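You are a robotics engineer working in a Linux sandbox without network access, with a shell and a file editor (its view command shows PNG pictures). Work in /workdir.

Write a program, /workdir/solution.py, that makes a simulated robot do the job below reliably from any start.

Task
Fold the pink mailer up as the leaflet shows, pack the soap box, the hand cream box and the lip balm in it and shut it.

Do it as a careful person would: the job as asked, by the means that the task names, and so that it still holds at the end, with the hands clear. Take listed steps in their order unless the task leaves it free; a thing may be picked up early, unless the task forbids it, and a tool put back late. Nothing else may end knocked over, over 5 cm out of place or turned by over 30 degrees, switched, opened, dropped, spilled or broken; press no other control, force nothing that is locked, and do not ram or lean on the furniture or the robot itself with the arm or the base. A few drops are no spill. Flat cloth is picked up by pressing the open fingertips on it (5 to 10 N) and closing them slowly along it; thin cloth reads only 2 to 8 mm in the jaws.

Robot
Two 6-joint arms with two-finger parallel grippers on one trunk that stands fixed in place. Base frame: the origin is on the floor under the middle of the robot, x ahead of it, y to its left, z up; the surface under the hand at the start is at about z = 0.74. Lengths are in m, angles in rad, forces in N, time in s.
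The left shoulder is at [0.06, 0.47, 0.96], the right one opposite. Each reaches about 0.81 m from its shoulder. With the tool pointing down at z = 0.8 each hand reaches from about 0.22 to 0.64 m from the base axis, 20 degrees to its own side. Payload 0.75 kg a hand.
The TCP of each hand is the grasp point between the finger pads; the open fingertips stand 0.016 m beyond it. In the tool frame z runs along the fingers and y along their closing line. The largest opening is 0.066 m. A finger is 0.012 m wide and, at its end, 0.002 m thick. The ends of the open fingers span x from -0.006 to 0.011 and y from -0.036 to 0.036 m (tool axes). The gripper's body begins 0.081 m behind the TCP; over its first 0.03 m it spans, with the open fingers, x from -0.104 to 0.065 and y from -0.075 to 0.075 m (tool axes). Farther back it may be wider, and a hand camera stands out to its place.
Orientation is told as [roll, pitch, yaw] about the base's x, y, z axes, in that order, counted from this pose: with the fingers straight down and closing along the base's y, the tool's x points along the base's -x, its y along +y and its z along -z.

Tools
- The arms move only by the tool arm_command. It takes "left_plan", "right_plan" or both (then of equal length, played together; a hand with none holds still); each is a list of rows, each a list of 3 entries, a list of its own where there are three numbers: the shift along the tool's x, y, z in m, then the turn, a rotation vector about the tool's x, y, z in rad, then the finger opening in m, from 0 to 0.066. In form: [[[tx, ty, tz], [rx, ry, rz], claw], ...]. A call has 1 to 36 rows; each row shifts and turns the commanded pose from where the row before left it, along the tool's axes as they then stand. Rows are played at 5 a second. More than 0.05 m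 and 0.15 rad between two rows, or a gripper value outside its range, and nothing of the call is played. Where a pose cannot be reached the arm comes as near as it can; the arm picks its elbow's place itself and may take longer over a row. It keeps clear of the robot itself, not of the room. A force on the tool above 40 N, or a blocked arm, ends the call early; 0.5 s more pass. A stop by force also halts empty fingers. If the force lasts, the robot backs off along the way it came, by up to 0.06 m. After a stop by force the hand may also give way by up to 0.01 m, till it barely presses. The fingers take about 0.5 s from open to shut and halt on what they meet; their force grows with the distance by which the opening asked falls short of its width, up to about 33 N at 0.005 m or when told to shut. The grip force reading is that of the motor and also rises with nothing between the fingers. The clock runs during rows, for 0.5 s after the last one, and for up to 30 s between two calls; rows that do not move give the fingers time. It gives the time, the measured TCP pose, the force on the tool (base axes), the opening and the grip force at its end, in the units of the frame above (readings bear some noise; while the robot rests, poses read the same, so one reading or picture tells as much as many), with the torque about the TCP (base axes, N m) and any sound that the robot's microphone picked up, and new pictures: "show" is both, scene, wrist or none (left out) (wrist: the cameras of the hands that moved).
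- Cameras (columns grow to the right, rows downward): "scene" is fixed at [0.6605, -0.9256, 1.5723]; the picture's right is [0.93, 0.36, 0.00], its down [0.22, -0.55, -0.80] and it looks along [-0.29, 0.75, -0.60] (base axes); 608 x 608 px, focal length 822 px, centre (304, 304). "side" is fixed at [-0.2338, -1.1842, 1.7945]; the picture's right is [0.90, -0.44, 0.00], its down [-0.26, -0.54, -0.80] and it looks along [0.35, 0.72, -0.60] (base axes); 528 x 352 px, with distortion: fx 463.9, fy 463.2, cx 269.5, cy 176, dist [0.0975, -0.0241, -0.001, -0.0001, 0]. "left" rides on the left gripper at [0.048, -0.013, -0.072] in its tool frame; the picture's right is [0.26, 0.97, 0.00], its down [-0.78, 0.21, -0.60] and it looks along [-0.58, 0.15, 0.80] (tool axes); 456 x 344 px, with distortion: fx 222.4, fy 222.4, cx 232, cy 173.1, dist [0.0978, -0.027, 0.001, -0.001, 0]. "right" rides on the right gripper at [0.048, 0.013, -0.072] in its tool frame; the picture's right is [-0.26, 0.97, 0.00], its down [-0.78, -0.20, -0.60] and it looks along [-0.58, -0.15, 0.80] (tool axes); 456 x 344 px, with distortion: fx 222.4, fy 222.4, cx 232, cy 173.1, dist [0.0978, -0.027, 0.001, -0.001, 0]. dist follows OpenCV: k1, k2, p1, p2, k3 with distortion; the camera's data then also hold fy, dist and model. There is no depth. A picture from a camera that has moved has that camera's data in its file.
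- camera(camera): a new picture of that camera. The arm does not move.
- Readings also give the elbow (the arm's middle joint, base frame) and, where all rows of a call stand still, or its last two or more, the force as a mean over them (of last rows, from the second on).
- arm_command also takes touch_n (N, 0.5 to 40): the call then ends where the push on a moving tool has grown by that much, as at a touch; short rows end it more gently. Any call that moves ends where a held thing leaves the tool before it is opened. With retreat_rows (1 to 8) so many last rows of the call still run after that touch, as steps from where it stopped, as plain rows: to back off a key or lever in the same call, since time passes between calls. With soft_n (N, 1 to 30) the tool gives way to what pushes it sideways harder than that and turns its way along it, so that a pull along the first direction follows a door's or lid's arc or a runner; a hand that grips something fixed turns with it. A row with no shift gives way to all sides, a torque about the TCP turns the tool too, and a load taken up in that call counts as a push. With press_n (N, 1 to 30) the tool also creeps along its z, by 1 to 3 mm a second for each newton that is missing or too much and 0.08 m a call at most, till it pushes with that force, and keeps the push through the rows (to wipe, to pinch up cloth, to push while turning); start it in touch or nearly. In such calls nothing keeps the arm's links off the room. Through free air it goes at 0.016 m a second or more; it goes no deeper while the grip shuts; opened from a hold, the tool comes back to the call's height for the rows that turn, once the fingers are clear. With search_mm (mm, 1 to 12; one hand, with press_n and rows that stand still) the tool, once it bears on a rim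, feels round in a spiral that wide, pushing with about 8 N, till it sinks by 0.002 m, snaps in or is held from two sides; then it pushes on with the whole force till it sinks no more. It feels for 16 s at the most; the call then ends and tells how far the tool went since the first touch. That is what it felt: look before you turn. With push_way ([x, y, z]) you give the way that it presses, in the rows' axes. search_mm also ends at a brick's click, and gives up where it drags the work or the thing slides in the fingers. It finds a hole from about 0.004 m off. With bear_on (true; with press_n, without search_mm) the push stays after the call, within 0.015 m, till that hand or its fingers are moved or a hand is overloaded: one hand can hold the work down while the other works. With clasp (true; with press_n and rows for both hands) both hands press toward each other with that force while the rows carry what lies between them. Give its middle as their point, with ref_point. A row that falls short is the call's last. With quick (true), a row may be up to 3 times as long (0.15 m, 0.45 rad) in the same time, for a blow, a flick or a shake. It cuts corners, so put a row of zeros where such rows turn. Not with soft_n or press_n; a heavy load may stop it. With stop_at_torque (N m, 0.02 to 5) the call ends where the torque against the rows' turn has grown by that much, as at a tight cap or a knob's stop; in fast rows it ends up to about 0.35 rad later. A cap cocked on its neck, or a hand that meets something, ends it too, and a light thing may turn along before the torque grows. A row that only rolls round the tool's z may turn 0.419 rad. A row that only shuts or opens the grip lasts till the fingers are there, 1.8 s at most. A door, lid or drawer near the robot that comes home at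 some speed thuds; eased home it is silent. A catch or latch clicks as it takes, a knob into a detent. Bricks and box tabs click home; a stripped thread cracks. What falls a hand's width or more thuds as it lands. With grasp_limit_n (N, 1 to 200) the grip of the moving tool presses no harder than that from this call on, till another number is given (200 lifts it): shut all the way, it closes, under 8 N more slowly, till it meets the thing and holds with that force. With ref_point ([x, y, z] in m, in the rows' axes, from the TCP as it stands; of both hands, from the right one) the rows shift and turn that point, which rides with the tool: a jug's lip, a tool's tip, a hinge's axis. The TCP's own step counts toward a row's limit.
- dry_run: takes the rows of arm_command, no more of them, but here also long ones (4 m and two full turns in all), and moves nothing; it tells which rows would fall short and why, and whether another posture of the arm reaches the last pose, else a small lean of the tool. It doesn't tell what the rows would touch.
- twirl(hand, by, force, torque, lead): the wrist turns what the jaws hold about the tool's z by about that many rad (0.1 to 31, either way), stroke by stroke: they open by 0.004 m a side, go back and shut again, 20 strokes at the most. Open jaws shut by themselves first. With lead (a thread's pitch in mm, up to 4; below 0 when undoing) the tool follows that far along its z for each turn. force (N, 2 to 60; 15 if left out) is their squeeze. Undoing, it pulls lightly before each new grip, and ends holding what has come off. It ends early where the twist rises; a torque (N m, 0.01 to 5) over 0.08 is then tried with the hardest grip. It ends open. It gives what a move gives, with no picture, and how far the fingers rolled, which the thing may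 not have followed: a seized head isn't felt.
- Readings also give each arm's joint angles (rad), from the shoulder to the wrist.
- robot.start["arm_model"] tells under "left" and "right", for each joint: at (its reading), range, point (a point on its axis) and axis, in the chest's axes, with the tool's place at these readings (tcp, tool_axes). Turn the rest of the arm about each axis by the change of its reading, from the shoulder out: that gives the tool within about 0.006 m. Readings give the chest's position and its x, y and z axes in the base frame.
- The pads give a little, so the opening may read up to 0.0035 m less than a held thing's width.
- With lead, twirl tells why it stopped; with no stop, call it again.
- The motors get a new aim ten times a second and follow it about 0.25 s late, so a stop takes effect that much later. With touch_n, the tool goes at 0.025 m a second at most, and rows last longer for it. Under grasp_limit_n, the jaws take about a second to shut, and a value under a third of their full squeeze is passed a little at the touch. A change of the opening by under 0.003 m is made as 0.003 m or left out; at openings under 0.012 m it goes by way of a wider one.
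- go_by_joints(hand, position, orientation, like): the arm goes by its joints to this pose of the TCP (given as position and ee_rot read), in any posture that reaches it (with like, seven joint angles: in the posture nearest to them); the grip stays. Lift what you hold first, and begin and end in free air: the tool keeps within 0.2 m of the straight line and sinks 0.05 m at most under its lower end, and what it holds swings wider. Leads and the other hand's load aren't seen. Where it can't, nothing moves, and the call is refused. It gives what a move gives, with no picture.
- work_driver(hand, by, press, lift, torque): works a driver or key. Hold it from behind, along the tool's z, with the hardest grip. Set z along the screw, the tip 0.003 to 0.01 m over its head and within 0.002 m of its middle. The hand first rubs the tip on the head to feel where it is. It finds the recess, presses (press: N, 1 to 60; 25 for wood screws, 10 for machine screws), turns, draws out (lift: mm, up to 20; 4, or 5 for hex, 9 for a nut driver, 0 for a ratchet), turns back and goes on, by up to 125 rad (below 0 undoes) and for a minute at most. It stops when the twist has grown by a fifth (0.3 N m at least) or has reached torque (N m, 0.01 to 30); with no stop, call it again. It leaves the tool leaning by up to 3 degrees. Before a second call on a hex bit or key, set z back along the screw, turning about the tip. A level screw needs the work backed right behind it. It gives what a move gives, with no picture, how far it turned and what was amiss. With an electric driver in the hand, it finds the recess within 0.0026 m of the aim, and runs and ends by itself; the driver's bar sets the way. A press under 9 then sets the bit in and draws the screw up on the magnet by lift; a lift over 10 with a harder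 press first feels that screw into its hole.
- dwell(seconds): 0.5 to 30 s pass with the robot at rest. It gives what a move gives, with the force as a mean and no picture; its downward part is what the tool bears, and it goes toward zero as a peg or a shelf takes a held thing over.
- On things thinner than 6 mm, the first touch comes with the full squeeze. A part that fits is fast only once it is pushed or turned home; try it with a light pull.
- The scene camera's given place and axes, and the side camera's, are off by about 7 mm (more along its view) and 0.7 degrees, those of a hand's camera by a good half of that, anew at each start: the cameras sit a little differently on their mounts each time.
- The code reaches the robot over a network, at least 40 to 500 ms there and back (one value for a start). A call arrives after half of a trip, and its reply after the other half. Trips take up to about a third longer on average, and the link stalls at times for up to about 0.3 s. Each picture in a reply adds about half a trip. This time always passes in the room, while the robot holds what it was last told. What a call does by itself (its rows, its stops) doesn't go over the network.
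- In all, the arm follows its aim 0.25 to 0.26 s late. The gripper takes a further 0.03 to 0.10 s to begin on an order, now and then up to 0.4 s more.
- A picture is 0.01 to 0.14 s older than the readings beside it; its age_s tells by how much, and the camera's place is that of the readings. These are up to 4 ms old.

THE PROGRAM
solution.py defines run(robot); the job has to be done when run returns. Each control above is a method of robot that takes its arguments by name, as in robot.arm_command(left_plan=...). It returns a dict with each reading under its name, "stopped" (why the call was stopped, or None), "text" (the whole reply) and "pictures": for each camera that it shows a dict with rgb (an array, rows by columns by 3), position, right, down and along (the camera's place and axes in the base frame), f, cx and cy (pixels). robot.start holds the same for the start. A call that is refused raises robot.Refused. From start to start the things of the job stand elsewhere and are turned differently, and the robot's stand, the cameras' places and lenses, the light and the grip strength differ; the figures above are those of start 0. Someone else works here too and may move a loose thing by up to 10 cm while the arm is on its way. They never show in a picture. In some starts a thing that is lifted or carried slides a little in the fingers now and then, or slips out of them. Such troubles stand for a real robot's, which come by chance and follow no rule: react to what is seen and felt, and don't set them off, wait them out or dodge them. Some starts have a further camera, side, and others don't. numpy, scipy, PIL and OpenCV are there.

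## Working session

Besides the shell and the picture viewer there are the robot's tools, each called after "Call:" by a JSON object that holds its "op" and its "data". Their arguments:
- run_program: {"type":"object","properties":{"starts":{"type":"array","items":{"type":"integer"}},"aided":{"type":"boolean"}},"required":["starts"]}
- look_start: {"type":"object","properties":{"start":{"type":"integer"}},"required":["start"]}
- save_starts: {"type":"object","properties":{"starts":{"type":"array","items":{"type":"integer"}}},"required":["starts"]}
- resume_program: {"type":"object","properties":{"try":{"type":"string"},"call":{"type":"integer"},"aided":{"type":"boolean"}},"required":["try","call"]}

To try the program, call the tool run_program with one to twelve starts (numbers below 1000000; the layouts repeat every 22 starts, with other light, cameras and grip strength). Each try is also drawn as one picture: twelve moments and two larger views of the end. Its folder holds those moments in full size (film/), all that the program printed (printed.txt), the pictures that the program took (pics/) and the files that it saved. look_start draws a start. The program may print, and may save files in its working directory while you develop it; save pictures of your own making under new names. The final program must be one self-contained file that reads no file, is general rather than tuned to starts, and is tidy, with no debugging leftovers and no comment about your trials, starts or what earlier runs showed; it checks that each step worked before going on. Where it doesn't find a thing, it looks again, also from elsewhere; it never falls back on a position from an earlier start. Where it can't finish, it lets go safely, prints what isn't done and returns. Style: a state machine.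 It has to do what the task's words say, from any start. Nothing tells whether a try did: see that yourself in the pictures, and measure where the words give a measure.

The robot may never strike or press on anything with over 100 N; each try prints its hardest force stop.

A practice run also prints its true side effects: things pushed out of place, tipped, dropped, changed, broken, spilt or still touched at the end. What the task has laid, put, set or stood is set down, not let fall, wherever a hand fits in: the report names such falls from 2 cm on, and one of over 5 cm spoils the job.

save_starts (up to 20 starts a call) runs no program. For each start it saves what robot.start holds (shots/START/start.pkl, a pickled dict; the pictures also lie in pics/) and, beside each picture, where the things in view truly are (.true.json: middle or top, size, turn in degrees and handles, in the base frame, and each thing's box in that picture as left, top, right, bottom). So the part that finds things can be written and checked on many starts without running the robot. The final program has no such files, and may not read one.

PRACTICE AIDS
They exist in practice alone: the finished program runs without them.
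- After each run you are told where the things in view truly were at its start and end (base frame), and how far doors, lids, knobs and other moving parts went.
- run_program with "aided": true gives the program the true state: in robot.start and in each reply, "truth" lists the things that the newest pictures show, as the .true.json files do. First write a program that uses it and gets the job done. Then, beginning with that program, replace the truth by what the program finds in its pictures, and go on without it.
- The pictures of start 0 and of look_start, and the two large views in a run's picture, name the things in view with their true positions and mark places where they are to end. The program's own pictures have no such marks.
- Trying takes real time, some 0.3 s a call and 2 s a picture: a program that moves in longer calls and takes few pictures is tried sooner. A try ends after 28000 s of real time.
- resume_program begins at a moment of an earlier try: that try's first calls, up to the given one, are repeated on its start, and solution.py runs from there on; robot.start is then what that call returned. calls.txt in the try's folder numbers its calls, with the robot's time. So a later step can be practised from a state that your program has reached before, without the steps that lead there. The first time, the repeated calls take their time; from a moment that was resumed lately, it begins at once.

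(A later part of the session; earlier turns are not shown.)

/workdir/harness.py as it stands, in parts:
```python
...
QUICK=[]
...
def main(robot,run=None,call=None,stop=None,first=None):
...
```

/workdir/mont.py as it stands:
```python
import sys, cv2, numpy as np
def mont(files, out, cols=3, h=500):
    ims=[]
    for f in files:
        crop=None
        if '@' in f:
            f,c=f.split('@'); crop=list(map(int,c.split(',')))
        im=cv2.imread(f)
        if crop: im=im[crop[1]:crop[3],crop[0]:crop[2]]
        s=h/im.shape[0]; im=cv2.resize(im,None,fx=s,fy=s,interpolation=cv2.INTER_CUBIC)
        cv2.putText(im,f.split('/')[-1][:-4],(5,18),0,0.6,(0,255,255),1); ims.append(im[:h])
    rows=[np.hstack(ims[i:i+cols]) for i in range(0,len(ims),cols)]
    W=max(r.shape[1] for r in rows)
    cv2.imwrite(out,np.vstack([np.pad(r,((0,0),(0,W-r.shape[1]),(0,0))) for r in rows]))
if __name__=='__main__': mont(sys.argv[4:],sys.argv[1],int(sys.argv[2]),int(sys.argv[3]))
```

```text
truly, at the end (base frame, m): caddy handle middle [0.375, -0.455, 0.812], turned 180.0 degrees; pink mailer right wall top middle [0.406, -0.098, 0.804], turned to 94.9 degrees (shut 90.0, open 0.0); pink mailer left wall top middle [0.413, 0.092, 0.805], turned to 89.6 degrees (shut 90.0, open 0.0); pink mailer right outer wall middle [0.406, -0.102, 0.773], turned to 89.6 degrees (shut 90.0, open 0.0); pink mailer right lid wing middle [0.407, -0.091, 0.779], turned to 88.8 degrees (shut 90.0, open 0.0); pink mailer right inner wall middle [0.406, -0.095, 0.773], turned to 84.7 degrees (shut 90.0, open 0.0); pink mailer left outer wall middle [0.413, 0.095, 0.773], turned to 89.6 degrees (shut 90.0, open 0.0); pink mailer left lid wing middle [0.414, 0.084, 0.779], turned to 89.0 degrees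 (shut 90.0, open 0.0); pink mailer left inner wall middle [0.413, 0.088, 0.774], turned to 89.8 degrees (shut 90.0, open 0.0); purple cap middle [0.345, -0.535, 0.754], turned 180.0 degrees; orange bottle middle [0.455, -0.515, 0.782], turned -90.0 degrees; pink mailer lid middle [0.41, -0.003, 0.802], turned to 91.4 degrees (shut 90.0, open 0.0); pink mailer front wall middle [0.353, -0.001, 0.773], turned to 89.3 degrees (shut 90.0, open 0.0); green cap middle [0.345, -0.605, 0.754], turned 180.0 degrees; purple bottle middle [0.455, -0.59, 0.782], turned -90.0 degrees; pink mailer back wall middle [0.465, -0.005, 0.773], turned to 91.0 degrees (shut 90.0, open 0.0)
truly, parts that move: pink mailer right inner wall turns from 90 (shut) to 0 (open) degrees: 0 at the start, 0 to 104 on the way, 84.7 at the end; pink mailer right wall top turns from 90 (shut) to 0 (open) degrees: 0 at the start, 0 to 99.3 on the way, 94.9 at the end; pink mailer right outer wall turns from 90 (shut) to 0 (open) degrees: -0 at the start, -0.5 to 90.4 on the way, 89.6 at the end; pink mailer right back ear turns from 90 (shut) to 0 (open) degrees: 0 at the start, -1 to 134.9 on the way, 89.5 at the end; pink mailer right front ear turns from 90 (shut) to 0 (open) degrees: -0 at the start, -20.9 to 147.1 on the way, 89.5 at the end; pink mailer right lid wing turns from 90 (shut) to 0 (open) degrees: 0 at the start, 0 to 91.3 on the way, 88.8 at the end; pink mailer front wall turns from 90 (shut) to 0 (open) degrees: 0 at the start, 0 to 145.5 on the way, 89.3 at the end; pink mailer left front ear turns from 90 (shut) to 0 (open) degrees: -0 at the start, -20.9 to 147 on the way, 89.5 at the end
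pack the soap box: the fingers missed the soap box

start 114: the program ran to its end; ended at 1675 s after 791 calls; force stops 0; side effects: none; picture: runs/085_start114/film.png
truly, at the start (base frame, m): pink mailer middle [0.327, 0.015, 0.741], turned -116.0 degrees; soap box middle [0.546, -0.252, 0.748], turned -73.0 degrees; pink mailer inside top [0.33, 0.013, 0.743], turned -116.0 degrees; hand cream box middle [0.352, -0.261, 0.748], turned 92.0 degrees; lip balm middle [0.573, 0.244, 0.748], turned -38.0 degrees; pink mailer left outer wall middle [0.383, 0.132, 0.741], turned to -0.0 degrees (shut 90.0, open 0.0); pink mailer left front ear middle [0.301, 0.16, 0.741], turned to -0.0 degrees (shut 90.0, open 0.0); pink mailer left wall top middle [0.399, 0.163, 0.741], turned to 0.0 degrees (shut 90.0, open 0.0); pink mailer left inner wall middle [0.414, 0.194, 0.741], turned to 0.0 degrees (shut 90.0, open 0.0); pink mailer front wall middle [0.248, 0.053, 0.741], turned to 0.0 degrees (shut 90.0, open 0.0); pink mailer left back ear middle [0.457, 0.085, 0.741], turned to 0.0 degrees (shut 90.0, open 0.0); pink mailer back wall middle [0.406, -0.024, 0.741], turned to -0.0 degrees (shut 90.0, open 0.0); pink mailer left lid wing middle [0.532, 0.037, 0.741], turned to 0.0 degrees (shut 90.0, open 0.0); pink mailer right front ear middle [0.196, -0.056, 0.741], turned to -0.0 degrees (shut 90.0, open 0.0); pink mailer right outer wall middle [0.27, -0.102, 0.741], turned to -0.0 degrees (shut 90.0, open 0.0); pink mailer lid middle [0.484, -0.062, 0.741], turned to -0.0 degrees (shut 90.0, open 0.0)
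truly, at the end (base frame, m): caddy handle middle [0.375, -0.405, 0.812], turned 180.0 degrees; pink mailer left wall top middle [0.414, 0.106, 0.805], turned to 87.2 degrees (shut 90.0, open 0.0); pink mailer right wall top middle [0.406, -0.085, 0.805], turned to 80.8 degrees (shut 90.0, open 0.0); purple cap middle [0.345, -0.485, 0.754], turned 180.0 degrees; orange bottle middle [0.455, -0.465, 0.782], turned -90.0 degrees; pink mailer left outer wall middle [0.414, 0.109, 0.773], turned to 89.6 degrees (shut 90.0, open 0.0); pink mailer left inner wall middle [0.414, 0.102, 0.774], turned to 92.2 degrees (shut 90.0, open 0.0); pink mailer right outer wall middle [0.406, -0.088, 0.773], turned to 89.7 degrees (shut 90.0, open 0.0); pink mailer right inner wall middle [0.406, -0.081, 0.775], turned to 99.5 degrees (shut 90.0, open 0.0); pink mailer right lid wing middle [0.407, -0.077, 0.779], turned to 87.9 degrees (shut 90.0, open 0.0); green cap middle [0.345, -0.555, 0.754], turned 180.0 degrees; purple bottle middle [0.455, -0.54, 0.782], turned -90.0 degrees; pink mailer lid middle [0.41, 0.01, 0.802], turned to 91.5 degrees (shut 90.0, open 0.0); pink mailer front wall middle [0.353, 0.013, 0.773], turned to 89.4 degrees (shut 90.0, open 0.0); pink mailer back wall middle [0.466, 0.008, 0.773], turned to 90.9 degrees (shut 90.0, open 0.0); orange cap middle [0.345, -0.625, 0.754], turned 180.0 degrees
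truly, parts that move: pink mailer left outer wall turns from 90 (shut) to 0 (open) degrees: -0 at the start, -3.6 to 90.4 on the way, 89.6 at the end; pink mailer left front ear turns from 90 (shut) to 0 (open) degrees: -0 at the start, -20.8 to 146.4 on the way, 89.5 at the end; pink mailer left wall top turns from 90 (shut) to 0 (open) degrees: 0 at the start, -2 to 98.6 on the way, 87.2 at the end; pink mailer left inner wall turns from 90 (shut) to 0 (open) degrees: 0 at the start, 0 to 106.6 on the way, 92.2 at the end; pink mailer front wall turns from 90 (shut) to 0 (open) degrees: 0 at the start, 0 to 145.5 on the way, 89.4 at the end; pink mailer left back ear turns from 90 (shut) to 0 (open) degrees: 0 at the start, -8.8 to 123.5 on the way, 89.5 at the end; pink mailer back wall turns from 90 (shut) to 0 (open) degrees: -0 at the start, -0 to 117.4 on the way, 90.9 at the end; pink mailer left lid wing turns from 90 (shut) to 0 (open) degrees: 0 at the start, -0.7 to 89.7 on the way, 89 at the end

start 118: the program ran to its end; ended at 1474 s after 751 calls; force stops 0; side effects: none; picture: runs/085_start118/film.png
truly, at the start (base frame, m): pink mailer middle [0.278, -0.046, 0.741], turned -74.0 degrees; soap box middle [0.308, -0.387, 0.748], turned -10.0 degrees; pink mailer inside top [0.281, -0.045, 0.743], turned -74.0 degrees; hand cream box middle [0.403, -0.319, 0.748], turned -75.0 degrees; lip balm middle [0.344, 0.384, 0.748], turned 117.0 degrees; caddy handle middle [0.325, -0.455, 0.812], turned 180.0 degrees; pink mailer left back ear middle [0.329, 0.093, 0.741], turned to 0.0 degrees (shut 90.0, open 0.0); pink mailer left lid wing middle [0.417, 0.107, 0.741], turned to 0.0 degrees (shut 90.0, open 0.0); pink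 mailer back wall middle [0.363, -0.022, 0.741], turned to -0.0 degrees (shut 90.0, open 0.0); pink mailer left outer wall middle [0.243, 0.079, 0.741], turned to -0.0 degrees (shut 90.0, open 0.0); pink mailer lid middle [0.446, 0.001, 0.741], turned to -0.0 degrees (shut 90.0, open 0.0); pink mailer left wall top middle [0.234, 0.113, 0.741], turned to 0.0 degrees (shut 90.0, open 0.0); pink mailer left inner wall middle [0.224, 0.146, 0.741], turned to 0.0 degrees (shut 90.0, open 0.0); orange bottle middle [0.405, -0.515, 0.782], turned -90.0 degrees; pink mailer left front ear middle [0.162, 0.047, 0.741], turned to -0.0 degrees (shut 90.0, open 0.0); pink mailer tuck flap middle [0.525, 0.023, 0.741], turned to -0.0 degrees (shut 90.0, open 0.0)
truly, at the end (base frame, m): caddy handle middle [0.325, -0.455, 0.812], turned 180.0 degrees; pink mailer left wall top middle [0.411, 0.117, 0.805], turned to 88.3 degrees (shut 90.0, open 0.0); pink mailer left outer wall middle [0.411, 0.12, 0.773], turned to 89.6 degrees (shut 90.0, open 0.0); pink mailer left lid wing middle [0.412, 0.109, 0.779], turned to 89.0 degrees (shut 90.0, open 0.0); pink mailer left inner wall middle [0.411, 0.113, 0.774], turned to 91.0 degrees (shut 90.0, open 0.0); pink mailer right wall top middle [0.406, -0.074, 0.804], turned to 90.9 degrees (shut 90.0, open 0.0); orange bottle middle [0.405, -0.515, 0.782], turned -90.0 degrees; pink mailer right outer wall middle [0.406, -0.077, 0.773], turned to 89.6 degrees (shut 90.0, open 0.0); pink mailer right lid wing middle [0.407, -0.066, 0.779], turned to 89.0 degrees (shut 90.0, open 0.0); pink mailer right inner wall middle [0.406, -0.07, 0.773], turned to 88.4 degrees (shut 90.0, open 0.0); purple cap middle [0.295, -0.535, 0.754],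 turned 180.0 degrees; pink mailer lid middle [0.409, 0.021, 0.802], turned to 91.4 degrees (shut 90.0, open 0.0); pink mailer front wall middle [0.352, 0.023, 0.773], turned to 89.3 degrees (shut 90.0, open 0.0); pink mailer tuck flap middle [0.355, 0.023, 0.772], turned to 88.2 degrees (shut 90.0, open 0.0); purple bottle middle [0.405, -0.59, 0.782], turned -90.0 degrees; pink mailer back wall middle [0.465, 0.02, 0.773], turned to 91.0 degrees (shut 90.0, open 0.0)
truly, parts that move: pink mailer left back ear turns from 90 (shut) to 0 (open) degrees: 0 at the start, -12 to 123.1 on the way, 89.5 at the end; pink mailer left lid wing turns from 90 (shut) to 0 (open) degrees: 0 at the start, 0 to 89.6 on the way, 89 at the end; pink mailer back wall turns from 90 (shut) to 0 (open) degrees: -0 at the start, -0 to 116 on the way, 91 at the end; pink mailer left outer wall turns from 90 (shut) to 0 (open) degrees: -0 at the start, -5.2 to 90.4 on the way, 89.6 at the end; pink mailer lid turns from 90 (shut) to 0 (open) degrees: -0 at the start, -20.7 to 91.4 on the way, 91.4 at the end; pink mailer left wall top turns from 90 (shut) to 0 (open) degrees: 0 at the start, 0 to 90 on the way, 88.3 at the end; pink mailer left inner wall turns from 90 (shut) to 0 (open) degrees: 0 at the start, 0 to 108.2 on the way, 91 at the end; pink mailer left front ear turns from 90 (shut) to 0 (open) degrees: -0 at the start, -27.8 to 145.6 on the way, 89.5 at the end
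pack the lip balm: the fingers missed the lip balm

start 120: the program ran to its end; ended at 915 s after 484 calls; force stops 0; side effects: none; picture: runs/085_start120/film.png
truly, at the start (base frame, m): pink mailer middle [0.366, -0.082, 0.741], turned -68.0 degrees; soap box middle [0.434, -0.366, 0.748], turned -6.0 degrees; pink mailer inside top [0.37, -0.081, 0.743], turned -68.0 degrees; hand cream box middle [0.558, -0.224, 0.748], turned -140.0 degrees; lip balm middle [0.571, 0.208, 0.748], turned -119.0 degrees; pink mailer left outer wall middle [0.317, 0.038, 0.741], turned to -0.0 degrees (shut 90.0, open 0.0); pink mailer left back ear middle [0.401, 0.061, 0.741], turned to 0.0 degrees (shut 90.0, open 0.0); pink mailer left wall top middle [0.304, 0.071, 0.741], turned to 0.0 degrees (shut 90.0, open 0.0); pink mailer left inner wall middle [0.292, 0.103, 0.741], turned to 0.0 degrees (shut 90.0, open 0.0); caddy handle middle [0.425, -0.455, 0.812], turned 180.0 degrees; pink mailer right wall top middle [0.428, -0.235, 0.741], turned to 0.0 degrees (shut 90.0, open 0.0); pink mailer right inner wall middle [0.44, -0.267, 0.741], turned to 0.0 degrees (shut 90.0, open 0.0); pink mailer right outer wall middle [0.415, -0.203, 0.741], turned to -0.0 degrees (shut 90.0, open 0.0); pink mailer left front ear middle [0.241, -0.003, 0.741], turned to -0.0 degrees (shut 90.0, open 0.0); pink mailer right front ear middle [0.33, -0.226, 0.741], turned to -0.0 degrees (shut 90.0, open 0.0); pink mailer back wall middle [0.448, -0.049, 0.741], turned to -0.0 degrees (shut 90.0, open 0.0)
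truly, at the end (base frame, m): pink mailer middle [0.418, 0.011, 0.749], turned -90.0 degrees; soap box middle [0.434, -0.366, 0.748], turned -6.0 degrees; pink mailer inside top [0.422, 0.011, 0.75], turned -90.0 degrees; hand cream box middle [0.558, -0.224, 0.748], turned -140.0 degrees; lip balm middle [0.589, 0.302, 0.748], turned -118.0 degrees; caddy handle middle [0.425, -0.455, 0.812], turned 180.0 degrees; pink mailer left inner wall middle [0.419, 0.21, 0.75], turned to 0.3 degrees (shut 90.0, open 0.0); pink mailer right front ear middle [0.363, -0.109, 0.787], turned to -0.8 degrees (shut 90.0, open 0.0); pink mailer right inner wall middle [0.417, -0.188, 0.75], turned to -0.0 degrees (shut 90.0, open 0.0); pink mailer left wall top middle [0.419, 0.176, 0.749], turned to 0.7 degrees (shut 90.0, open 0.0); pink mailer left front ear middle [0.389, 0.106, 0.785], turned to 88.3 degrees (shut 90.0, open 0.0); pink mailer right wall top middle [0.417, -0.154, 0.749], turned to 0.1 degrees (shut 90.0, open 0.0); pink mailer left outer wall middle [0.419, 0.141, 0.749], turned to 0.0 degrees (shut 90.0, open 0.0); pink mailer right outer wall middle [0.417, -0.119, 0.749], turned to 0.2 degrees (shut 90.0, open 0.0); purple cap middle [0.395, -0.535, 0.754], turned 180.0 degrees; pink mailer left back ear middle [0.505, 0.13, 0.743], turned to -0.3 degrees (shut 90.0, open 0.0)
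truly, parts that move: pink mailer left outer wall turns from 90 (shut) to 0 (open) degrees: -0 at the start, -0.9 to 1.6 on the way, 0 at the end; pink mailer left back ear turns from 90 (shut) to 0 (open) degrees: 0 at the start, -3.9 to 0 on the way, -0.3 at the end; pink mailer left wall top turns from 90 (shut) to 0 (open) degrees: 0 at the start, 0 to 1.4 on the way, 0.7 at the end; pink mailer left inner wall turns from 90 (shut) to 0 (open) degrees: 0 at the start, 0 to 0.5 on the way, 0.3 at the end; pink mailer right wall top turns from 90 (shut) to 0 (open) degrees: 0 at the start, 0 to 0.2 on the way, 0.1 at the end; pink mailer right inner wall turns from 90 (shut) to 0 (open) degrees: 0 at the start, 0 to 0 on the way, -0 at the end; pink mailer right outer wall turns from 90 (shut) to 0 (open) degrees: -0 at the start, -0 to 2 on the way, 0.2 at the end; pink mailer left front ear turns from 90 (shut) to 0 (open) degrees: -0 at the start, -12.9 to 148.3 on the way, 88.3 at the end
Not done: fold the left ears, fold the right ears, lift the right side, lift the left side, lock the left wall, lock the right wall, press the walls home, pack the soap box, pack the hand cream box, pack the lip balm, fold the lid's wings in, shut the lid

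start 113: the program ran to its end; ended at 1555 s after 724 calls; force stops 0; side effects: none; picture: runs/085_start113/film.png
truly, at the start (base frame, m): pink mailer middle [0.351, -0.08, 0.741], turned -59.0 degrees; soap box middle [0.307, -0.333, 0.748], turned 51.0 degrees; pink mailer inside top [0.354, -0.078, 0.743], turned -59.0 degrees; hand cream box middle [0.65, -0.156, 0.748], turned 40.0 degrees; lip balm middle [0.495, 0.375, 0.748], turned 134.0 degrees; pink mailer left back ear middle [0.364, 0.067, 0.741], turned to 0.0 degrees (shut 90.0, open 0.0); pink mailer left outer wall middle [0.284, 0.031, 0.741], turned to -0.0 degrees (shut 90.0, open 0.0); pink mailer left wall top middle [0.266, 0.061, 0.741], turned to 0.0 degrees (shut 90.0, open 0.0); caddy handle middle [0.375, -0.405, 0.812], turned -180.0 degrees; pink mailer left inner wall middle [0.249, 0.091, 0.741], turned to 0.0 degrees (shut 90.0, open 0.0); pink mailer left lid wing middle [0.444, 0.104, 0.741], turned to 0.0 degrees (shut 90.0, open 0.0); pink mailer back wall middle [0.427, -0.035, 0.741], turned to -0.0 degrees (shut 90.0, open 0.0); pink mailer right wall top middle [0.435, -0.222, 0.741], turned to 0.0 degrees (shut 90.0, open 0.0); pink mailer right outer wall middle [0.418, -0.192, 0.741], turned to -0.0 degrees (shut 90.0, open 0.0); pink mailer right front ear middle [0.338, -0.228, 0.741], turned to -0.0 degrees (shut 90.0, open 0.0); pink mailer right inner wall middle [0.453, -0.251, 0.741], turned to 0.0 degrees (shut 90.0, open 0.0)
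truly, at the end (base frame, m): caddy handle middle [0.375, -0.405, 0.812], turned -180.0 degrees; pink mailer left wall top middle [0.417, 0.112, 0.804], turned to 94.1 degrees (shut 90.0, open 0.0); purple cap middle [0.345, -0.485, 0.754], turned -180.0 degrees; orange bottle middle [0.455, -0.465, 0.782], turned -90.0 degrees; pink mailer left outer wall middle [0.417, 0.115, 0.773], turned to 89.6 degrees (shut 90.0, open 0.0); pink mailer left lid wing middle [0.418, 0.104, 0.779], turned to 89.0 degrees (shut 90.0, open 0.0); pink mailer right wall top middle [0.41, -0.078, 0.804], turned to 94.9 degrees (shut 90.0, open 0.0); pink mailer left inner wall middle [0.417, 0.108, 0.773], turned to 85.3 degrees (shut 90.0, open 0.0); pink mailer right outer wall middle [0.41, -0.082, 0.773], turned to 89.6 degrees (shut 90.0, open 0.0); pink mailer right lid wing middle [0.412, -0.071, 0.779], turned to 87.9 degrees (shut 90.0, open 0.0); pink mailer right inner wall middle [0.41, -0.075, 0.773], turned to 85.5 degrees (shut 90.0, open 0.0); green cap middle [0.345, -0.555, 0.754], turned -180.0 degrees; purple bottle middle [0.455, -0.54, 0.782], turned -90.0 degrees; pink mailer lid middle [0.414, 0.017, 0.802], turned to 91.5 degrees (shut 90.0, open 0.0); pink mailer front wall middle [0.357, 0.019, 0.773], turned to 89.4 degrees (shut 90.0, open 0.0); pink mailer back wall middle [0.47, 0.015, 0.773], turned to 90.9 degrees (shut 90.0, open 0.0)
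truly, parts that move: pink mailer left back ear turns from 90 (shut) to 0 (open) degrees: 0 at the start, -6 to 133.5 on the way, 89.5 at the end; pink mailer left outer wall turns from 90 (shut) to 0 (open) degrees: -0 at the start, -2.3 to 90.4 on the way, 89.6 at the end; pink mailer left wall top turns from 90 (shut) to 0 (open) degrees: 0 at the start, -0.2 to 99.1 on the way, 94.1 at the end; pink mailer left inner wall turns from 90 (shut) to 0 (open) degrees: 0 at the start, 0 to 108.9 on the way, 85.3 at the end; pink mailer left lid wing turns from 90 (shut) to 0 (open) degrees: 0 at the start, -1.8 to 89.3 on the way, 89 at the end; pink mailer back wall turns from 90 (shut) to 0 (open) degrees: -0 at the start, -0 to 116.1 on the way, 90.9 at the end; pink mailer right wall top turns from 90 (shut) to 0 (open) degrees: 0 at the start, 0 to 99.3 on the way, 94.9 at the end; pink mailer right outer wall turns from 90 (shut) to 0 (open) degrees: -0 at the start, -0 to 90.4 on the way, 89.6 at the end
```

```bash
cd /workdir; ls runs/085_start120/pics/*.png | sed 's/.*\///; s/.png//' | tr '\n' ' ' | cut -c1-1500; echo; ls runs/085_start103/pics/*left.png | sed 's/.*\///; s/.png//' | tail -32 | tr '\n' ' '
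```

```text
000_left 000_right 000_scene 000_side 003_scene 004_side 006_left 009_left 011_left 014_left 018_right 020_right 023_right 025_right 028_scene 029_side 031_left 032_right 035_left 036_right 038_left 039_right 043_left 044_right 047_scene 048_side 052_left 070_scene 071_side 072_left 073_right 100_scene 101_side 102_left 103_right 126_scene 127_side 128_left 129_right 137_scene 138_side 139_left 152_scene 153_side 154_left 160_scene 161_side 162_left 163_right 170_scene 171_side 172_left 197_scene 198_side 199_left 200_right 206_scene 207_side 208_left 240_scene 241_side 242_left 243_right 256_scene 257_side 258_right 284_scene 285_side 286_left 287_right 300_scene 301_side 302_left 331_scene 332_side 333_left 334_right 346_scene 347_side 348_left 365_scene 366_side 367_left 368_right 379_scene 380_side 381_left 406_scene 407_side 408_left 409_right 430_scene 431_side 432_left 433_right 446_scene 447_side 448_left 464_scene 465_side 466_left 467_right 490_scene 491_side 492_left 493_right 503_scene 504_side 505_left 521_scene 522_side 523_left 524_right 

588_left 615_left 642_left 645_left 662_left 665_left 668_left 671_left 675_left 682_left 692_left 695_left 711_left 757_left 769_left 781_left 804_left 810_left 822_left 834_left 853_left 859_left 873_left 885_left 905_left 911_left 924_left 936_left 956_left 962_left 978_left 990_left 
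```

```bash
cd /workdir && P=runs/085_start120/pics; python mont.py v/a.jpg 4 260 $P/163_right.png $P/200_right.png $P/243_right.png $P/287_right.png $P/302_left.png $P/334_right.png $P/368_right.png $P/524_right.png
```

```text
(no output)
```

View /workdir/v/a.jpg

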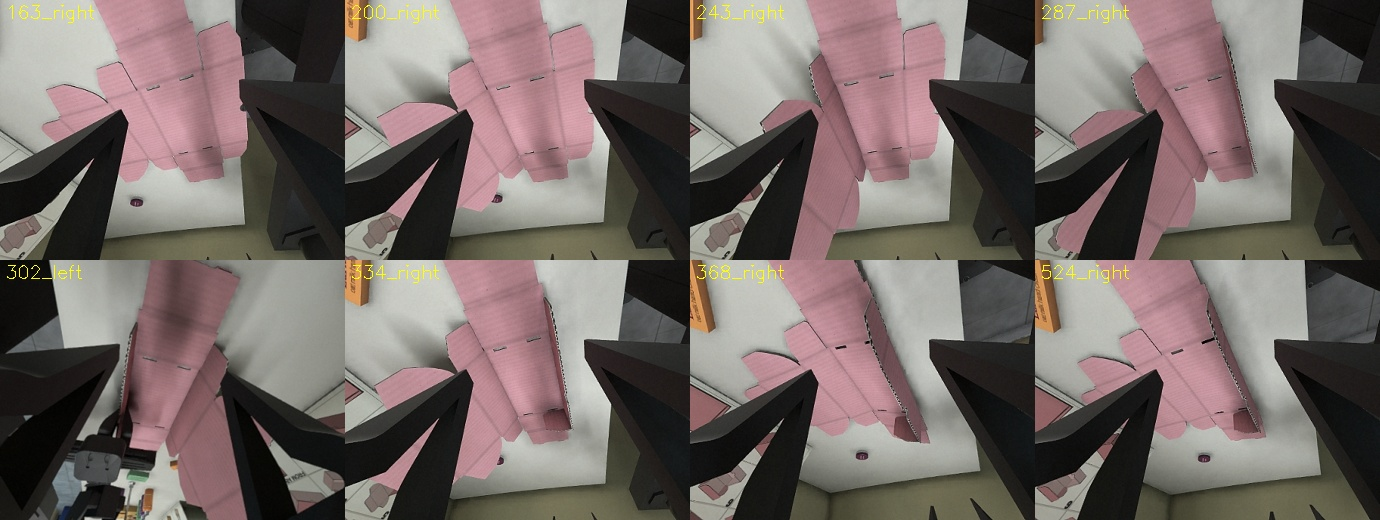

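```bash
cd /workdir && cp final.py final_085.py && cat > solution.py <<'EOF'
import sys; sys.path.insert(0,'/workdir')
from harness import *
def run(robot):
    QUICK.append(1)
    main(robot,stop=lambda j: j.tries[j.state]>=(1 if 'ears' in j.state else 2))
EOF
P=runs/085_start103/pics; python mont.py v/a.jpg 4 260 $P/757_left.png $P/781_left.png $P/804_left.png $P/810_left.png $P/834_left.png $P/853_left.png $P/885_left.png $P/905_left.png; ls $P/*.png | sed 's/.*\///; s/.png//' | awk -F_ '$1>700 && $1<815' | tr '\n' ' '
```

```text
709_scene 710_side 711_left 712_right 729_scene 730_side 731_right 733_scene 734_side 735_right 755_scene 756_side 757_left 758_right 760_scene 761_side 762_right 767_scene 768_side 769_left 779_scene 780_side 781_left 802_scene 803_side 804_left 805_right 808_scene 809_side 810_left 811_right 813_scene 814_side 
```

View /workdir/v/a.jpg

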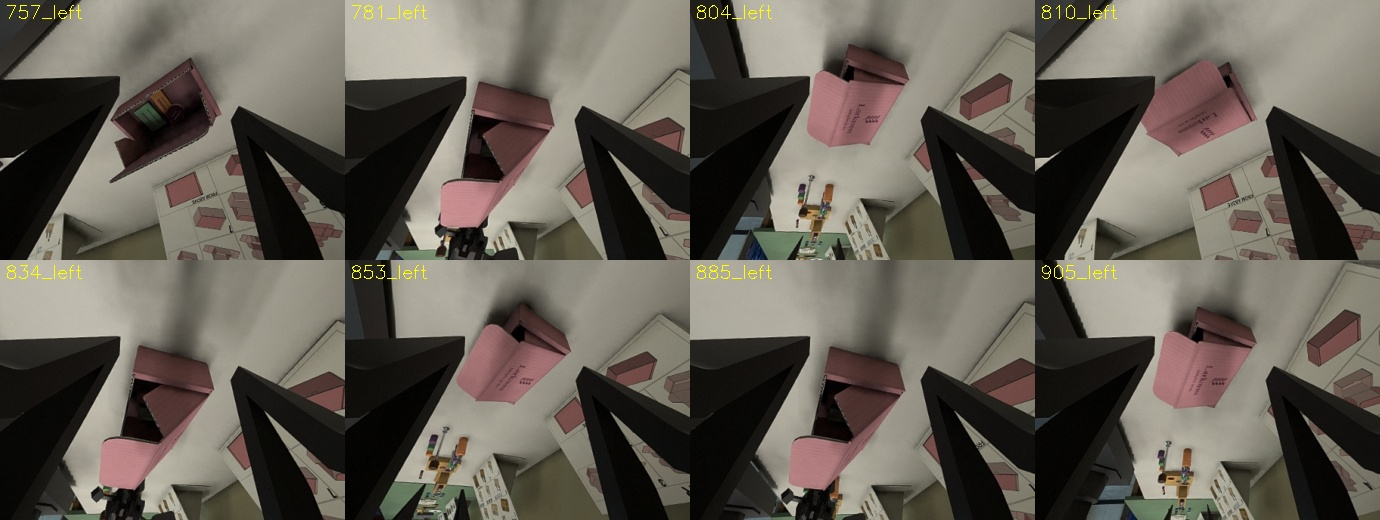

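Call:
{"op": "run_program", "data": {"starts": [103,106,120,107], "aided": true}}

```text
start 103: the program ran to its end; ended at 1452 s after 695 calls; force stops 0; side effects: none; picture: runs/086_start103/film.png
truly, at the start (base frame, m): pink mailer middle [0.332, 0.022, 0.741], turned -100.0 degrees; soap box middle [0.489, -0.23, 0.748], turned -61.0 degrees; pink mailer inside top [0.336, 0.021, 0.743], turned -100.0 degrees; hand cream box middle [0.32, -0.329, 0.748], turned 170.0 degrees; lip balm middle [0.343, 0.357, 0.748], turned -38.0 degrees; pink mailer right inner wall middle [0.297, -0.174, 0.741], turned to 0.0 degrees (shut 90.0, open 0.0); pink mailer right back ear middle [0.396, -0.112, 0.741], turned to 0.0 degrees (shut 90.0, open 0.0); pink mailer right wall top middle [0.303, -0.141, 0.741], turned to 0.0 degrees (shut 90.0, open 0.0); pink mailer right outer wall middle [0.309, -0.106, 0.741], turned to -0.0 degrees (shut 90.0, open 0.0); caddy handle middle [0.325, -0.405, 0.812], turned 180.0 degrees; pink mailer right lid wing middle [0.485, -0.118, 0.741], turned to 0.0 degrees (shut 90.0, open 0.0); pink mailer right front ear middle [0.226, -0.081, 0.741], turned to -0.0 degrees (shut 90.0, open 0.0); pink mailer back wall middle [0.419, 0.006, 0.741], turned to -0.0 degrees (shut 90.0, open 0.0); pink mailer front wall middle [0.246, 0.037, 0.741], turned to 0.0 degrees (shut 90.0, open 0.0); pink mailer lid middle [0.504, -0.01, 0.741], turned to -0.0 degrees (shut 90.0, open 0.0); pink mailer left front ear middle [0.269, 0.155, 0.741], turned to -0.0 degrees (shut 90.0, open 0.0)
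truly, at the end (base frame, m): caddy handle middle [0.325, -0.405, 0.812], turned 180.0 degrees; pink mailer left wall top middle [0.411, 0.115, 0.805], turned to 86.6 degrees (shut 90.0, open 0.0); orange bottle middle [0.405, -0.465, 0.782], turned -90.0 degrees; purple cap middle [0.295, -0.485, 0.754], turned 180.0 degrees; pink mailer left outer wall middle [0.411, 0.118, 0.773], turned to 89.6 degrees (shut 90.0, open 0.0); pink mailer left inner wall middle [0.411, 0.111, 0.774], turned to 92.7 degrees (shut 90.0, open 0.0); pink mailer right wall top middle [0.404, -0.075, 0.804], turned to 94.9 degrees (shut 90.0, open 0.0); pink mailer right outer wall middle [0.403, -0.079, 0.773], turned to 89.6 degrees (shut 90.0, open 0.0); pink mailer right lid wing middle [0.405, -0.068, 0.779], turned to 88.2 degrees (shut 90.0, open 0.0); pink mailer right inner wall middle [0.404, -0.072, 0.773], turned to 85.2 degrees (shut 90.0, open 0.0); purple bottle middle [0.405, -0.54, 0.782], turned -90.0 degrees; green cap middle [0.295, -0.555, 0.754], turned 180.0 degrees; pink mailer lid middle [0.408, 0.02, 0.802], turned to 91.5 degrees (shut 90.0, open 0.0); pink mailer front wall middle [0.35, 0.022, 0.773], turned to 89.3 degrees (shut 90.0, open 0.0); pink mailer back wall middle [0.463, 0.018, 0.773], turned to 90.9 degrees (shut 90.0, open 0.0); green bottle middle [0.405, -0.615, 0.782], turned -90.0 degrees
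truly, parts that move: pink mailer right inner wall turns from 90 (shut) to 0 (open) degrees: 0 at the start, 0 to 107.4 on the way, 85.2 at the end; pink mailer right back ear turns from 90 (shut) to 0 (open) degrees: 0 at the start, -8.1 to 131.6 on the way, 89.5 at the end; pink mailer right wall top turns from 90 (shut) to 0 (open) degrees: 0 at the start, 0 to 98.8 on the way, 94.9 at the end; pink mailer right outer wall turns from 90 (shut) to 0 (open) degrees: -0 at the start, -0 to 90.4 on the way, 89.6 at the end; pink mailer right lid wing turns from 90 (shut) to 0 (open) degrees: 0 at the start, 0 to 90.8 on the way, 88.2 at the end; pink mailer right front ear turns from 90 (shut) to 0 (open) degrees: -0 at the start, -22.9 to 147.1 on the way, 89.5 at the end; pink mailer back wall turns from 90 (shut) to 0 (open) degrees: -0 at the start, -0 to 114.7 on the way, 90.9 at the end; pink mailer front wall turns from 90 (shut) to 0 (open) degrees: 0 at the start, 0 to 146.2 on the way, 89.3 at the end

start 106: the program ran to its end; ended at 1621 s after 795 calls; force stops 0; side effects: none; picture: runs/086_start106/film.png
truly, at the start (base frame, m): pink mailer middle [0.243, -0.075, 0.741], turned -98.0 degrees; soap box middle [0.47, -0.339, 0.748], turned -57.0 degrees; pink mailer inside top [0.247, -0.075, 0.743], turned -98.0 degrees; hand cream box middle [0.363, -0.316, 0.748], turned 87.0 degrees; lip balm middle [0.425, 0.203, 0.748], turned -38.0 degrees; caddy handle middle [0.325, -0.455, 0.812], turned 180.0 degrees; orange bottle middle [0.405, -0.515, 0.782], turned -90.0 degrees; pink mailer left outer wall middle [0.261, 0.054, 0.741], turned to -0.0 degrees (shut 90.0, open 0.0); pink mailer left back ear middle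 [0.345, 0.033, 0.741], turned to 0.0 degrees (shut 90.0, open 0.0); pink mailer back wall middle [0.331, -0.086, 0.741], turned to -0.0 degrees (shut 90.0, open 0.0); pink mailer left wall top middle [0.265, 0.089, 0.741], turned to 0.0 degrees (shut 90.0, open 0.0); pink mailer left front ear middle [0.173, 0.055, 0.741], turned to -0.0 degrees (shut 90.0, open 0.0); pink mailer left inner wall middle [0.27, 0.122, 0.741], turned to 0.0 degrees (shut 90.0, open 0.0); purple bottle middle [0.405, -0.59, 0.782], turned -90.0 degrees; pink mailer front wall middle [0.156, -0.063, 0.741], turned to -0.0 degrees (shut 90.0, open 0.0); pink mailer left lid wing middle [0.431, 0.011, 0.741], turned to 0.0 degrees (shut 90.0, open 0.0)
truly, at the end (base frame, m): caddy handle middle [0.325, -0.455, 0.812], turned 180.0 degrees; pink mailer left wall top middle [0.402, 0.111, 0.805], turned to 89.7 degrees (shut 90.0, open 0.0); pink mailer right wall top middle [0.396, -0.08, 0.805], turned to 87.8 degrees (shut 90.0, open 0.0); pink mailer left outer wall middle [0.403, 0.114, 0.773], turned to 89.6 degrees (shut 90.0, open 0.0); pink mailer left lid wing middle [0.403, 0.103, 0.779], turned to 89.0 degrees (shut 90.0, open 0.0); orange bottle middle [0.405, -0.515, 0.782], turned -90.0 degrees; pink mailer right outer wall middle [0.396, -0.083, 0.773], turned to 89.6 degrees (shut 90.0, open 0.0); pink mailer right lid wing middle [0.398, -0.072, 0.779], turned to 87.9 degrees (shut 90.0, open 0.0); pink mailer right inner wall middle [0.396, -0.076, 0.774], turned to 92.6 degrees (shut 90.0, open 0.0); purple cap middle [0.295, -0.535, 0.754], turned 180.0 degrees; pink mailer lid middle [0.4, 0.016, 0.802], turned to 91.5 degrees (shut 90.0, open 0.0); pink mailer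 front wall middle [0.342, 0.017, 0.773], turned to 89.3 degrees (shut 90.0, open 0.0); purple bottle middle [0.405, -0.59, 0.782], turned -90.0 degrees; green cap middle [0.295, -0.605, 0.754], turned 180.0 degrees; pink mailer back wall middle [0.455, 0.014, 0.773], turned to 90.9 degrees (shut 90.0, open 0.0); green bottle middle [0.405, -0.665, 0.782], turned -90.0 degrees
truly, parts that move: pink mailer left outer wall turns from 90 (shut) to 0 (open) degrees: -0 at the start, -1.3 to 90.4 on the way, 89.6 at the end; pink mailer left back ear turns from 90 (shut) to 0 (open) degrees: 0 at the start, -7.4 to 135.5 on the way, 89.5 at the end; pink mailer back wall turns from 90 (shut) to 0 (open) degrees: -0 at the start, -0 to 122.5 on the way, 90.9 at the end; pink mailer left wall top turns from 90 (shut) to 0 (open) degrees: 0 at the start, -0.1 to 99.1 on the way, 89.7 at the end; pink mailer left front ear turns from 90 (shut) to 0 (open) degrees: -0 at the start, -22.4 to 148.6 on the way, 89.5 at the end; pink mailer left inner wall turns from 90 (shut) to 0 (open) degrees: 0 at the start, 0 to 109.1 on the way, 89.7 at the end; pink mailer front wall turns from 90 (shut) to 0 (open) degrees: -0 at the start, -0 to 146 on the way, 89.3 at the end; pink mailer left lid wing turns from 90 (shut) to 0 (open) degrees: 0 at the start, -1.9 to 90.4 on the way, 89 at the end
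pack the hand cream box: the fingers missed the hand cream box

start 120: the program ran to its end; ended at 535 s after 291 calls; force stops 0; side effects: none; picture: runs/086_start120/film.png
truly, at the start (base frame, m): pink mailer middle [0.366, -0.082, 0.741], turned -68.0 degrees; soap box middle [0.434, -0.366, 0.748], turned -6.0 degrees; pink mailer inside top [0.37, -0.081, 0.743], turned -68.0 degrees; hand cream box middle [0.558, -0.224, 0.748], turned -140.0 degrees; lip balm middle [0.571, 0.208, 0.748], turned -119.0 degrees; pink mailer left outer wall middle [0.317, 0.038, 0.741], turned to -0.0 degrees (shut 90.0, open 0.0); pink mailer left back ear middle [0.401, 0.061, 0.741], turned to 0.0 degrees (shut 90.0, open 0.0); pink mailer left wall top middle [0.304, 0.071, 0.741], turned to 0.0 degrees (shut 90.0, open 0.0); pink mailer left inner wall middle [0.292, 0.103, 0.741], turned to 0.0 degrees (shut 90.0, open 0.0); caddy handle middle [0.425, -0.455, 0.812], turned 180.0 degrees; pink mailer right wall top middle [0.428, -0.235, 0.741], turned to 0.0 degrees (shut 90.0, open 0.0); pink mailer right inner wall middle [0.44, -0.267, 0.741], turned to 0.0 degrees (shut 90.0, open 0.0); pink mailer right outer wall middle [0.415, -0.203, 0.741], turned to -0.0 degrees (shut 90.0, open 0.0); pink mailer left front ear middle [0.241, -0.003, 0.741], turned to -0.0 degrees (shut 90.0, open 0.0); pink mailer right front ear middle [0.33, -0.226, 0.741], turned to -0.0 degrees (shut 90.0, open 0.0); pink mailer back wall middle [0.448, -0.049, 0.741], turned to -0.0 degrees (shut 90.0, open 0.0)
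truly, at the end (base frame, m): pink mailer middle [0.405, 0.019, 0.741], turned -90.0 degrees; soap box middle [0.434, -0.366, 0.748], turned -6.0 degrees; pink mailer inside top [0.409, 0.019, 0.743], turned -90.0 degrees; hand cream box middle [0.558, -0.224, 0.748], turned -140.0 degrees; lip balm middle [0.546, 0.303, 0.748], turned -118.0 degrees; pink mailer right front ear middle [0.342, -0.101, 0.771], turned to -12.5 degrees (shut 90.0, open 0.0); pink mailer left front ear middle [0.372, 0.114, 0.772], turned to 88.4 degrees (shut 90.0, open 0.0); pink mailer left lid wing middle [0.536, 0.129, 0.833], turned to 9.4 degrees (shut 90.0, open 0.0); pink mailer left wall top middle [0.404, 0.184, 0.742], turned to 1.1 degrees (shut 90.0, open 0.0); pink mailer left inner wall middle [0.404, 0.218, 0.743], turned to 0.3 degrees (shut 90.0, open 0.0); pink mailer right wall top middle [0.406, -0.146, 0.742], turned to 0.2 degrees (shut 90.0, open 0.0); pink mailer left outer wall middle [0.404, 0.149, 0.742], turned to 0.2 degrees (shut 90.0, open 0.0); pink mailer right inner wall middle [0.406, -0.18, 0.742], turned to -0.0 degrees (shut 90.0, open 0.0); pink mailer right outer wall middle [0.405, -0.111, 0.742], turned to 0.1 degrees (shut 90.0, open 0.0); pink mailer right lid wing middle [0.539, -0.091, 0.831], turned to 1.1 degrees (shut 90.0, open 0.0); pink mailer left back ear middle [0.48, 0.139, 0.765], turned to -1.4 degrees (shut 90.0, open 0.0)
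truly, parts that move: pink mailer left outer wall turns from 90 (shut) to 0 (open) degrees: -0 at the start, -0.6 to 1.4 on the way, 0.2 at the end; pink mailer left back ear turns from 90 (shut) to 0 (open) degrees: 0 at the start, -4.9 to 0 on the way, -1.4 at the end; pink mailer left wall top turns from 90 (shut) to 0 (open) degrees: 0 at the start, 0 to 1.2 on the way, 1.1 at the end; pink mailer left inner wall turns from 90 (shut) to 0 (open) degrees: 0 at the start, 0 to 0.3 on the way, 0.3 at the end; pink mailer right wall top turns from 90 (shut) to 0 (open) degrees: 0 at the start, 0 to 0.2 on the way, 0.2 at the end; pink mailer right inner wall turns from 90 (shut) to 0 (open) degrees: 0 at the start, 0 to 0 on the way, -0 at the end; pink mailer right outer wall turns from 90 (shut) to 0 (open) degrees: -0 at the start, -0 to 1.5 on the way, 0.1 at the end; pink mailer left front ear turns from 90 (shut) to 0 (open) degrees: -0 at the start, -27.2 to 148.4 on the way, 88.4 at the end

start 107: the program ran to its end; ended at 1288 s after 725 calls; force stops 0; side effects: none; picture: runs/086_start107/film.png
truly, at the start (base frame, m): pink mailer middle [0.346, 0.015, 0.741], turned -102.0 degrees; soap box middle [0.335, -0.309, 0.748], turned 0.0 degrees; pink mailer inside top [0.35, 0.014, 0.743], turned -102.0 degrees; hand cream box middle [0.629, -0.304, 0.748], turned 140.0 degrees; lip balm middle [0.446, 0.354, 0.748], turned -1.0 degrees; pink mailer left outer wall middle [0.372, 0.142, 0.741], turned to -0.0 degrees (shut 90.0, open 0.0); pink mailer left front ear middle [0.285, 0.15, 0.741], turned to -0.0 degrees (shut 90.0, open 0.0); pink mailer left wall top middle [0.379, 0.176, 0.741], turned to 0.0 degrees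 (shut 90.0, open 0.0); pink mailer right inner wall middle [0.306, -0.18, 0.741], turned to 0.0 degrees (shut 90.0, open 0.0); pink mailer right wall top middle [0.313, -0.147, 0.741], turned to 0.0 degrees (shut 90.0, open 0.0); pink mailer left inner wall middle [0.386, 0.21, 0.741], turned to 0.0 degrees (shut 90.0, open 0.0); pink mailer right back ear middle [0.407, -0.12, 0.741], turned to 0.0 degrees (shut 90.0, open 0.0); pink mailer right outer wall middle [0.32, -0.112, 0.741], turned to -0.0 degrees (shut 90.0, open 0.0); pink mailer front wall middle [0.26, 0.033, 0.741], turned to 0.0 degrees (shut 90.0, open 0.0); pink mailer left back ear middle [0.455, 0.115, 0.741], turned to 0.0 degrees (shut 90.0, open 0.0); caddy handle middle [0.425, -0.455, 0.812], turned 180.0 degrees
truly, at the end (base frame, m): pink mailer middle [0.409, -0.053, 0.741], turned -89.0 degrees; soap box middle [0.412, -0.098, 0.751], turned -175.0 degrees; pink mailer inside top [0.413, -0.053, 0.743], turned -89.0 degrees; hand cream box middle [0.409, -0.055, 0.751], turned -178.0 degrees; lip balm middle [0.433, 0.174, 0.748], turned 1.0 degrees; pink mailer left lid wing middle [0.466, 0.058, 0.86], turned to 13.3 degrees (shut 90.0, open 0.0); pink mailer right lid wing middle [0.477, -0.162, 0.859], turned to 0.3 degrees (shut 90.0, open 0.0); pink mailer tuck flap middle [0.487, -0.051, 0.941], turned to 0.0 degrees (shut 90.0, open 0.0); pink mailer right wall top middle [0.411, -0.148, 0.805], turned to 89.4 degrees (shut 90.0, open 0.0); pink mailer left wall top middle [0.407, 0.042, 0.804], turned to 92.9 degrees (shut 90.0, open 0.0); pink mailer lid middle [0.474, -0.052, 0.859], turned to -8.1 degrees (shut 90.0, open 0.0); pink mailer right outer wall middle [0.411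, -0.152, 0.773], turned to 89.6 degrees (shut 90.0, open 0.0); pink mailer left outer wall middle [0.407, 0.045, 0.773], turned to 89.6 degrees (shut 90.0, open 0.0); pink mailer right inner wall middle [0.411, -0.145, 0.774], turned to 89.9 degrees (shut 90.0, open 0.0); pink mailer left inner wall middle [0.407, 0.038, 0.773], turned to 86.5 degrees (shut 90.0, open 0.0); pink mailer front wall middle [0.352, -0.055, 0.773], turned to 89.4 degrees (shut 90.0, open 0.0)
truly, parts that move: pink mailer left outer wall turns from 90 (shut) to 0 (open) degrees: -0 at the start, -2.9 to 90.4 on the way, 89.6 at the end; pink mailer left front ear turns from 90 (shut) to 0 (open) degrees: -0 at the start, -22.1 to 144 on the way, 89.5 at the end; pink mailer left wall top turns from 90 (shut) to 0 (open) degrees: 0 at the start, -1.1 to 99.2 on the way, 92.9 at the end; pink mailer right inner wall turns from 90 (shut) to 0 (open) degrees: 0 at the start, 0 to 105.8 on the way, 89.9 at the end; pink mailer right wall top turns from 90 (shut) to 0 (open) degrees: 0 at the start, 0 to 99.4 on the way, 89.4 at the end; pink mailer left inner wall turns from 90 (shut) to 0 (open) degrees: 0 at the start, 0 to 106.4 on the way, 86.5 at the end; pink mailer right back ear turns from 90 (shut) to 0 (open) degrees: 0 at the start, -0.9 to 138.2 on the way, 89.5 at the end; pink mailer right outer wall turns from 90 (shut) to 0 (open) degrees: -0 at the start, -0.5 to 90.4 on the way, 89.6 at the end
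pack the hand cream box: an item slipped out of the fingers
pack the lip balm: an item slipped out of the fingers
pack the lip balm: the lip balm is not in sight
```

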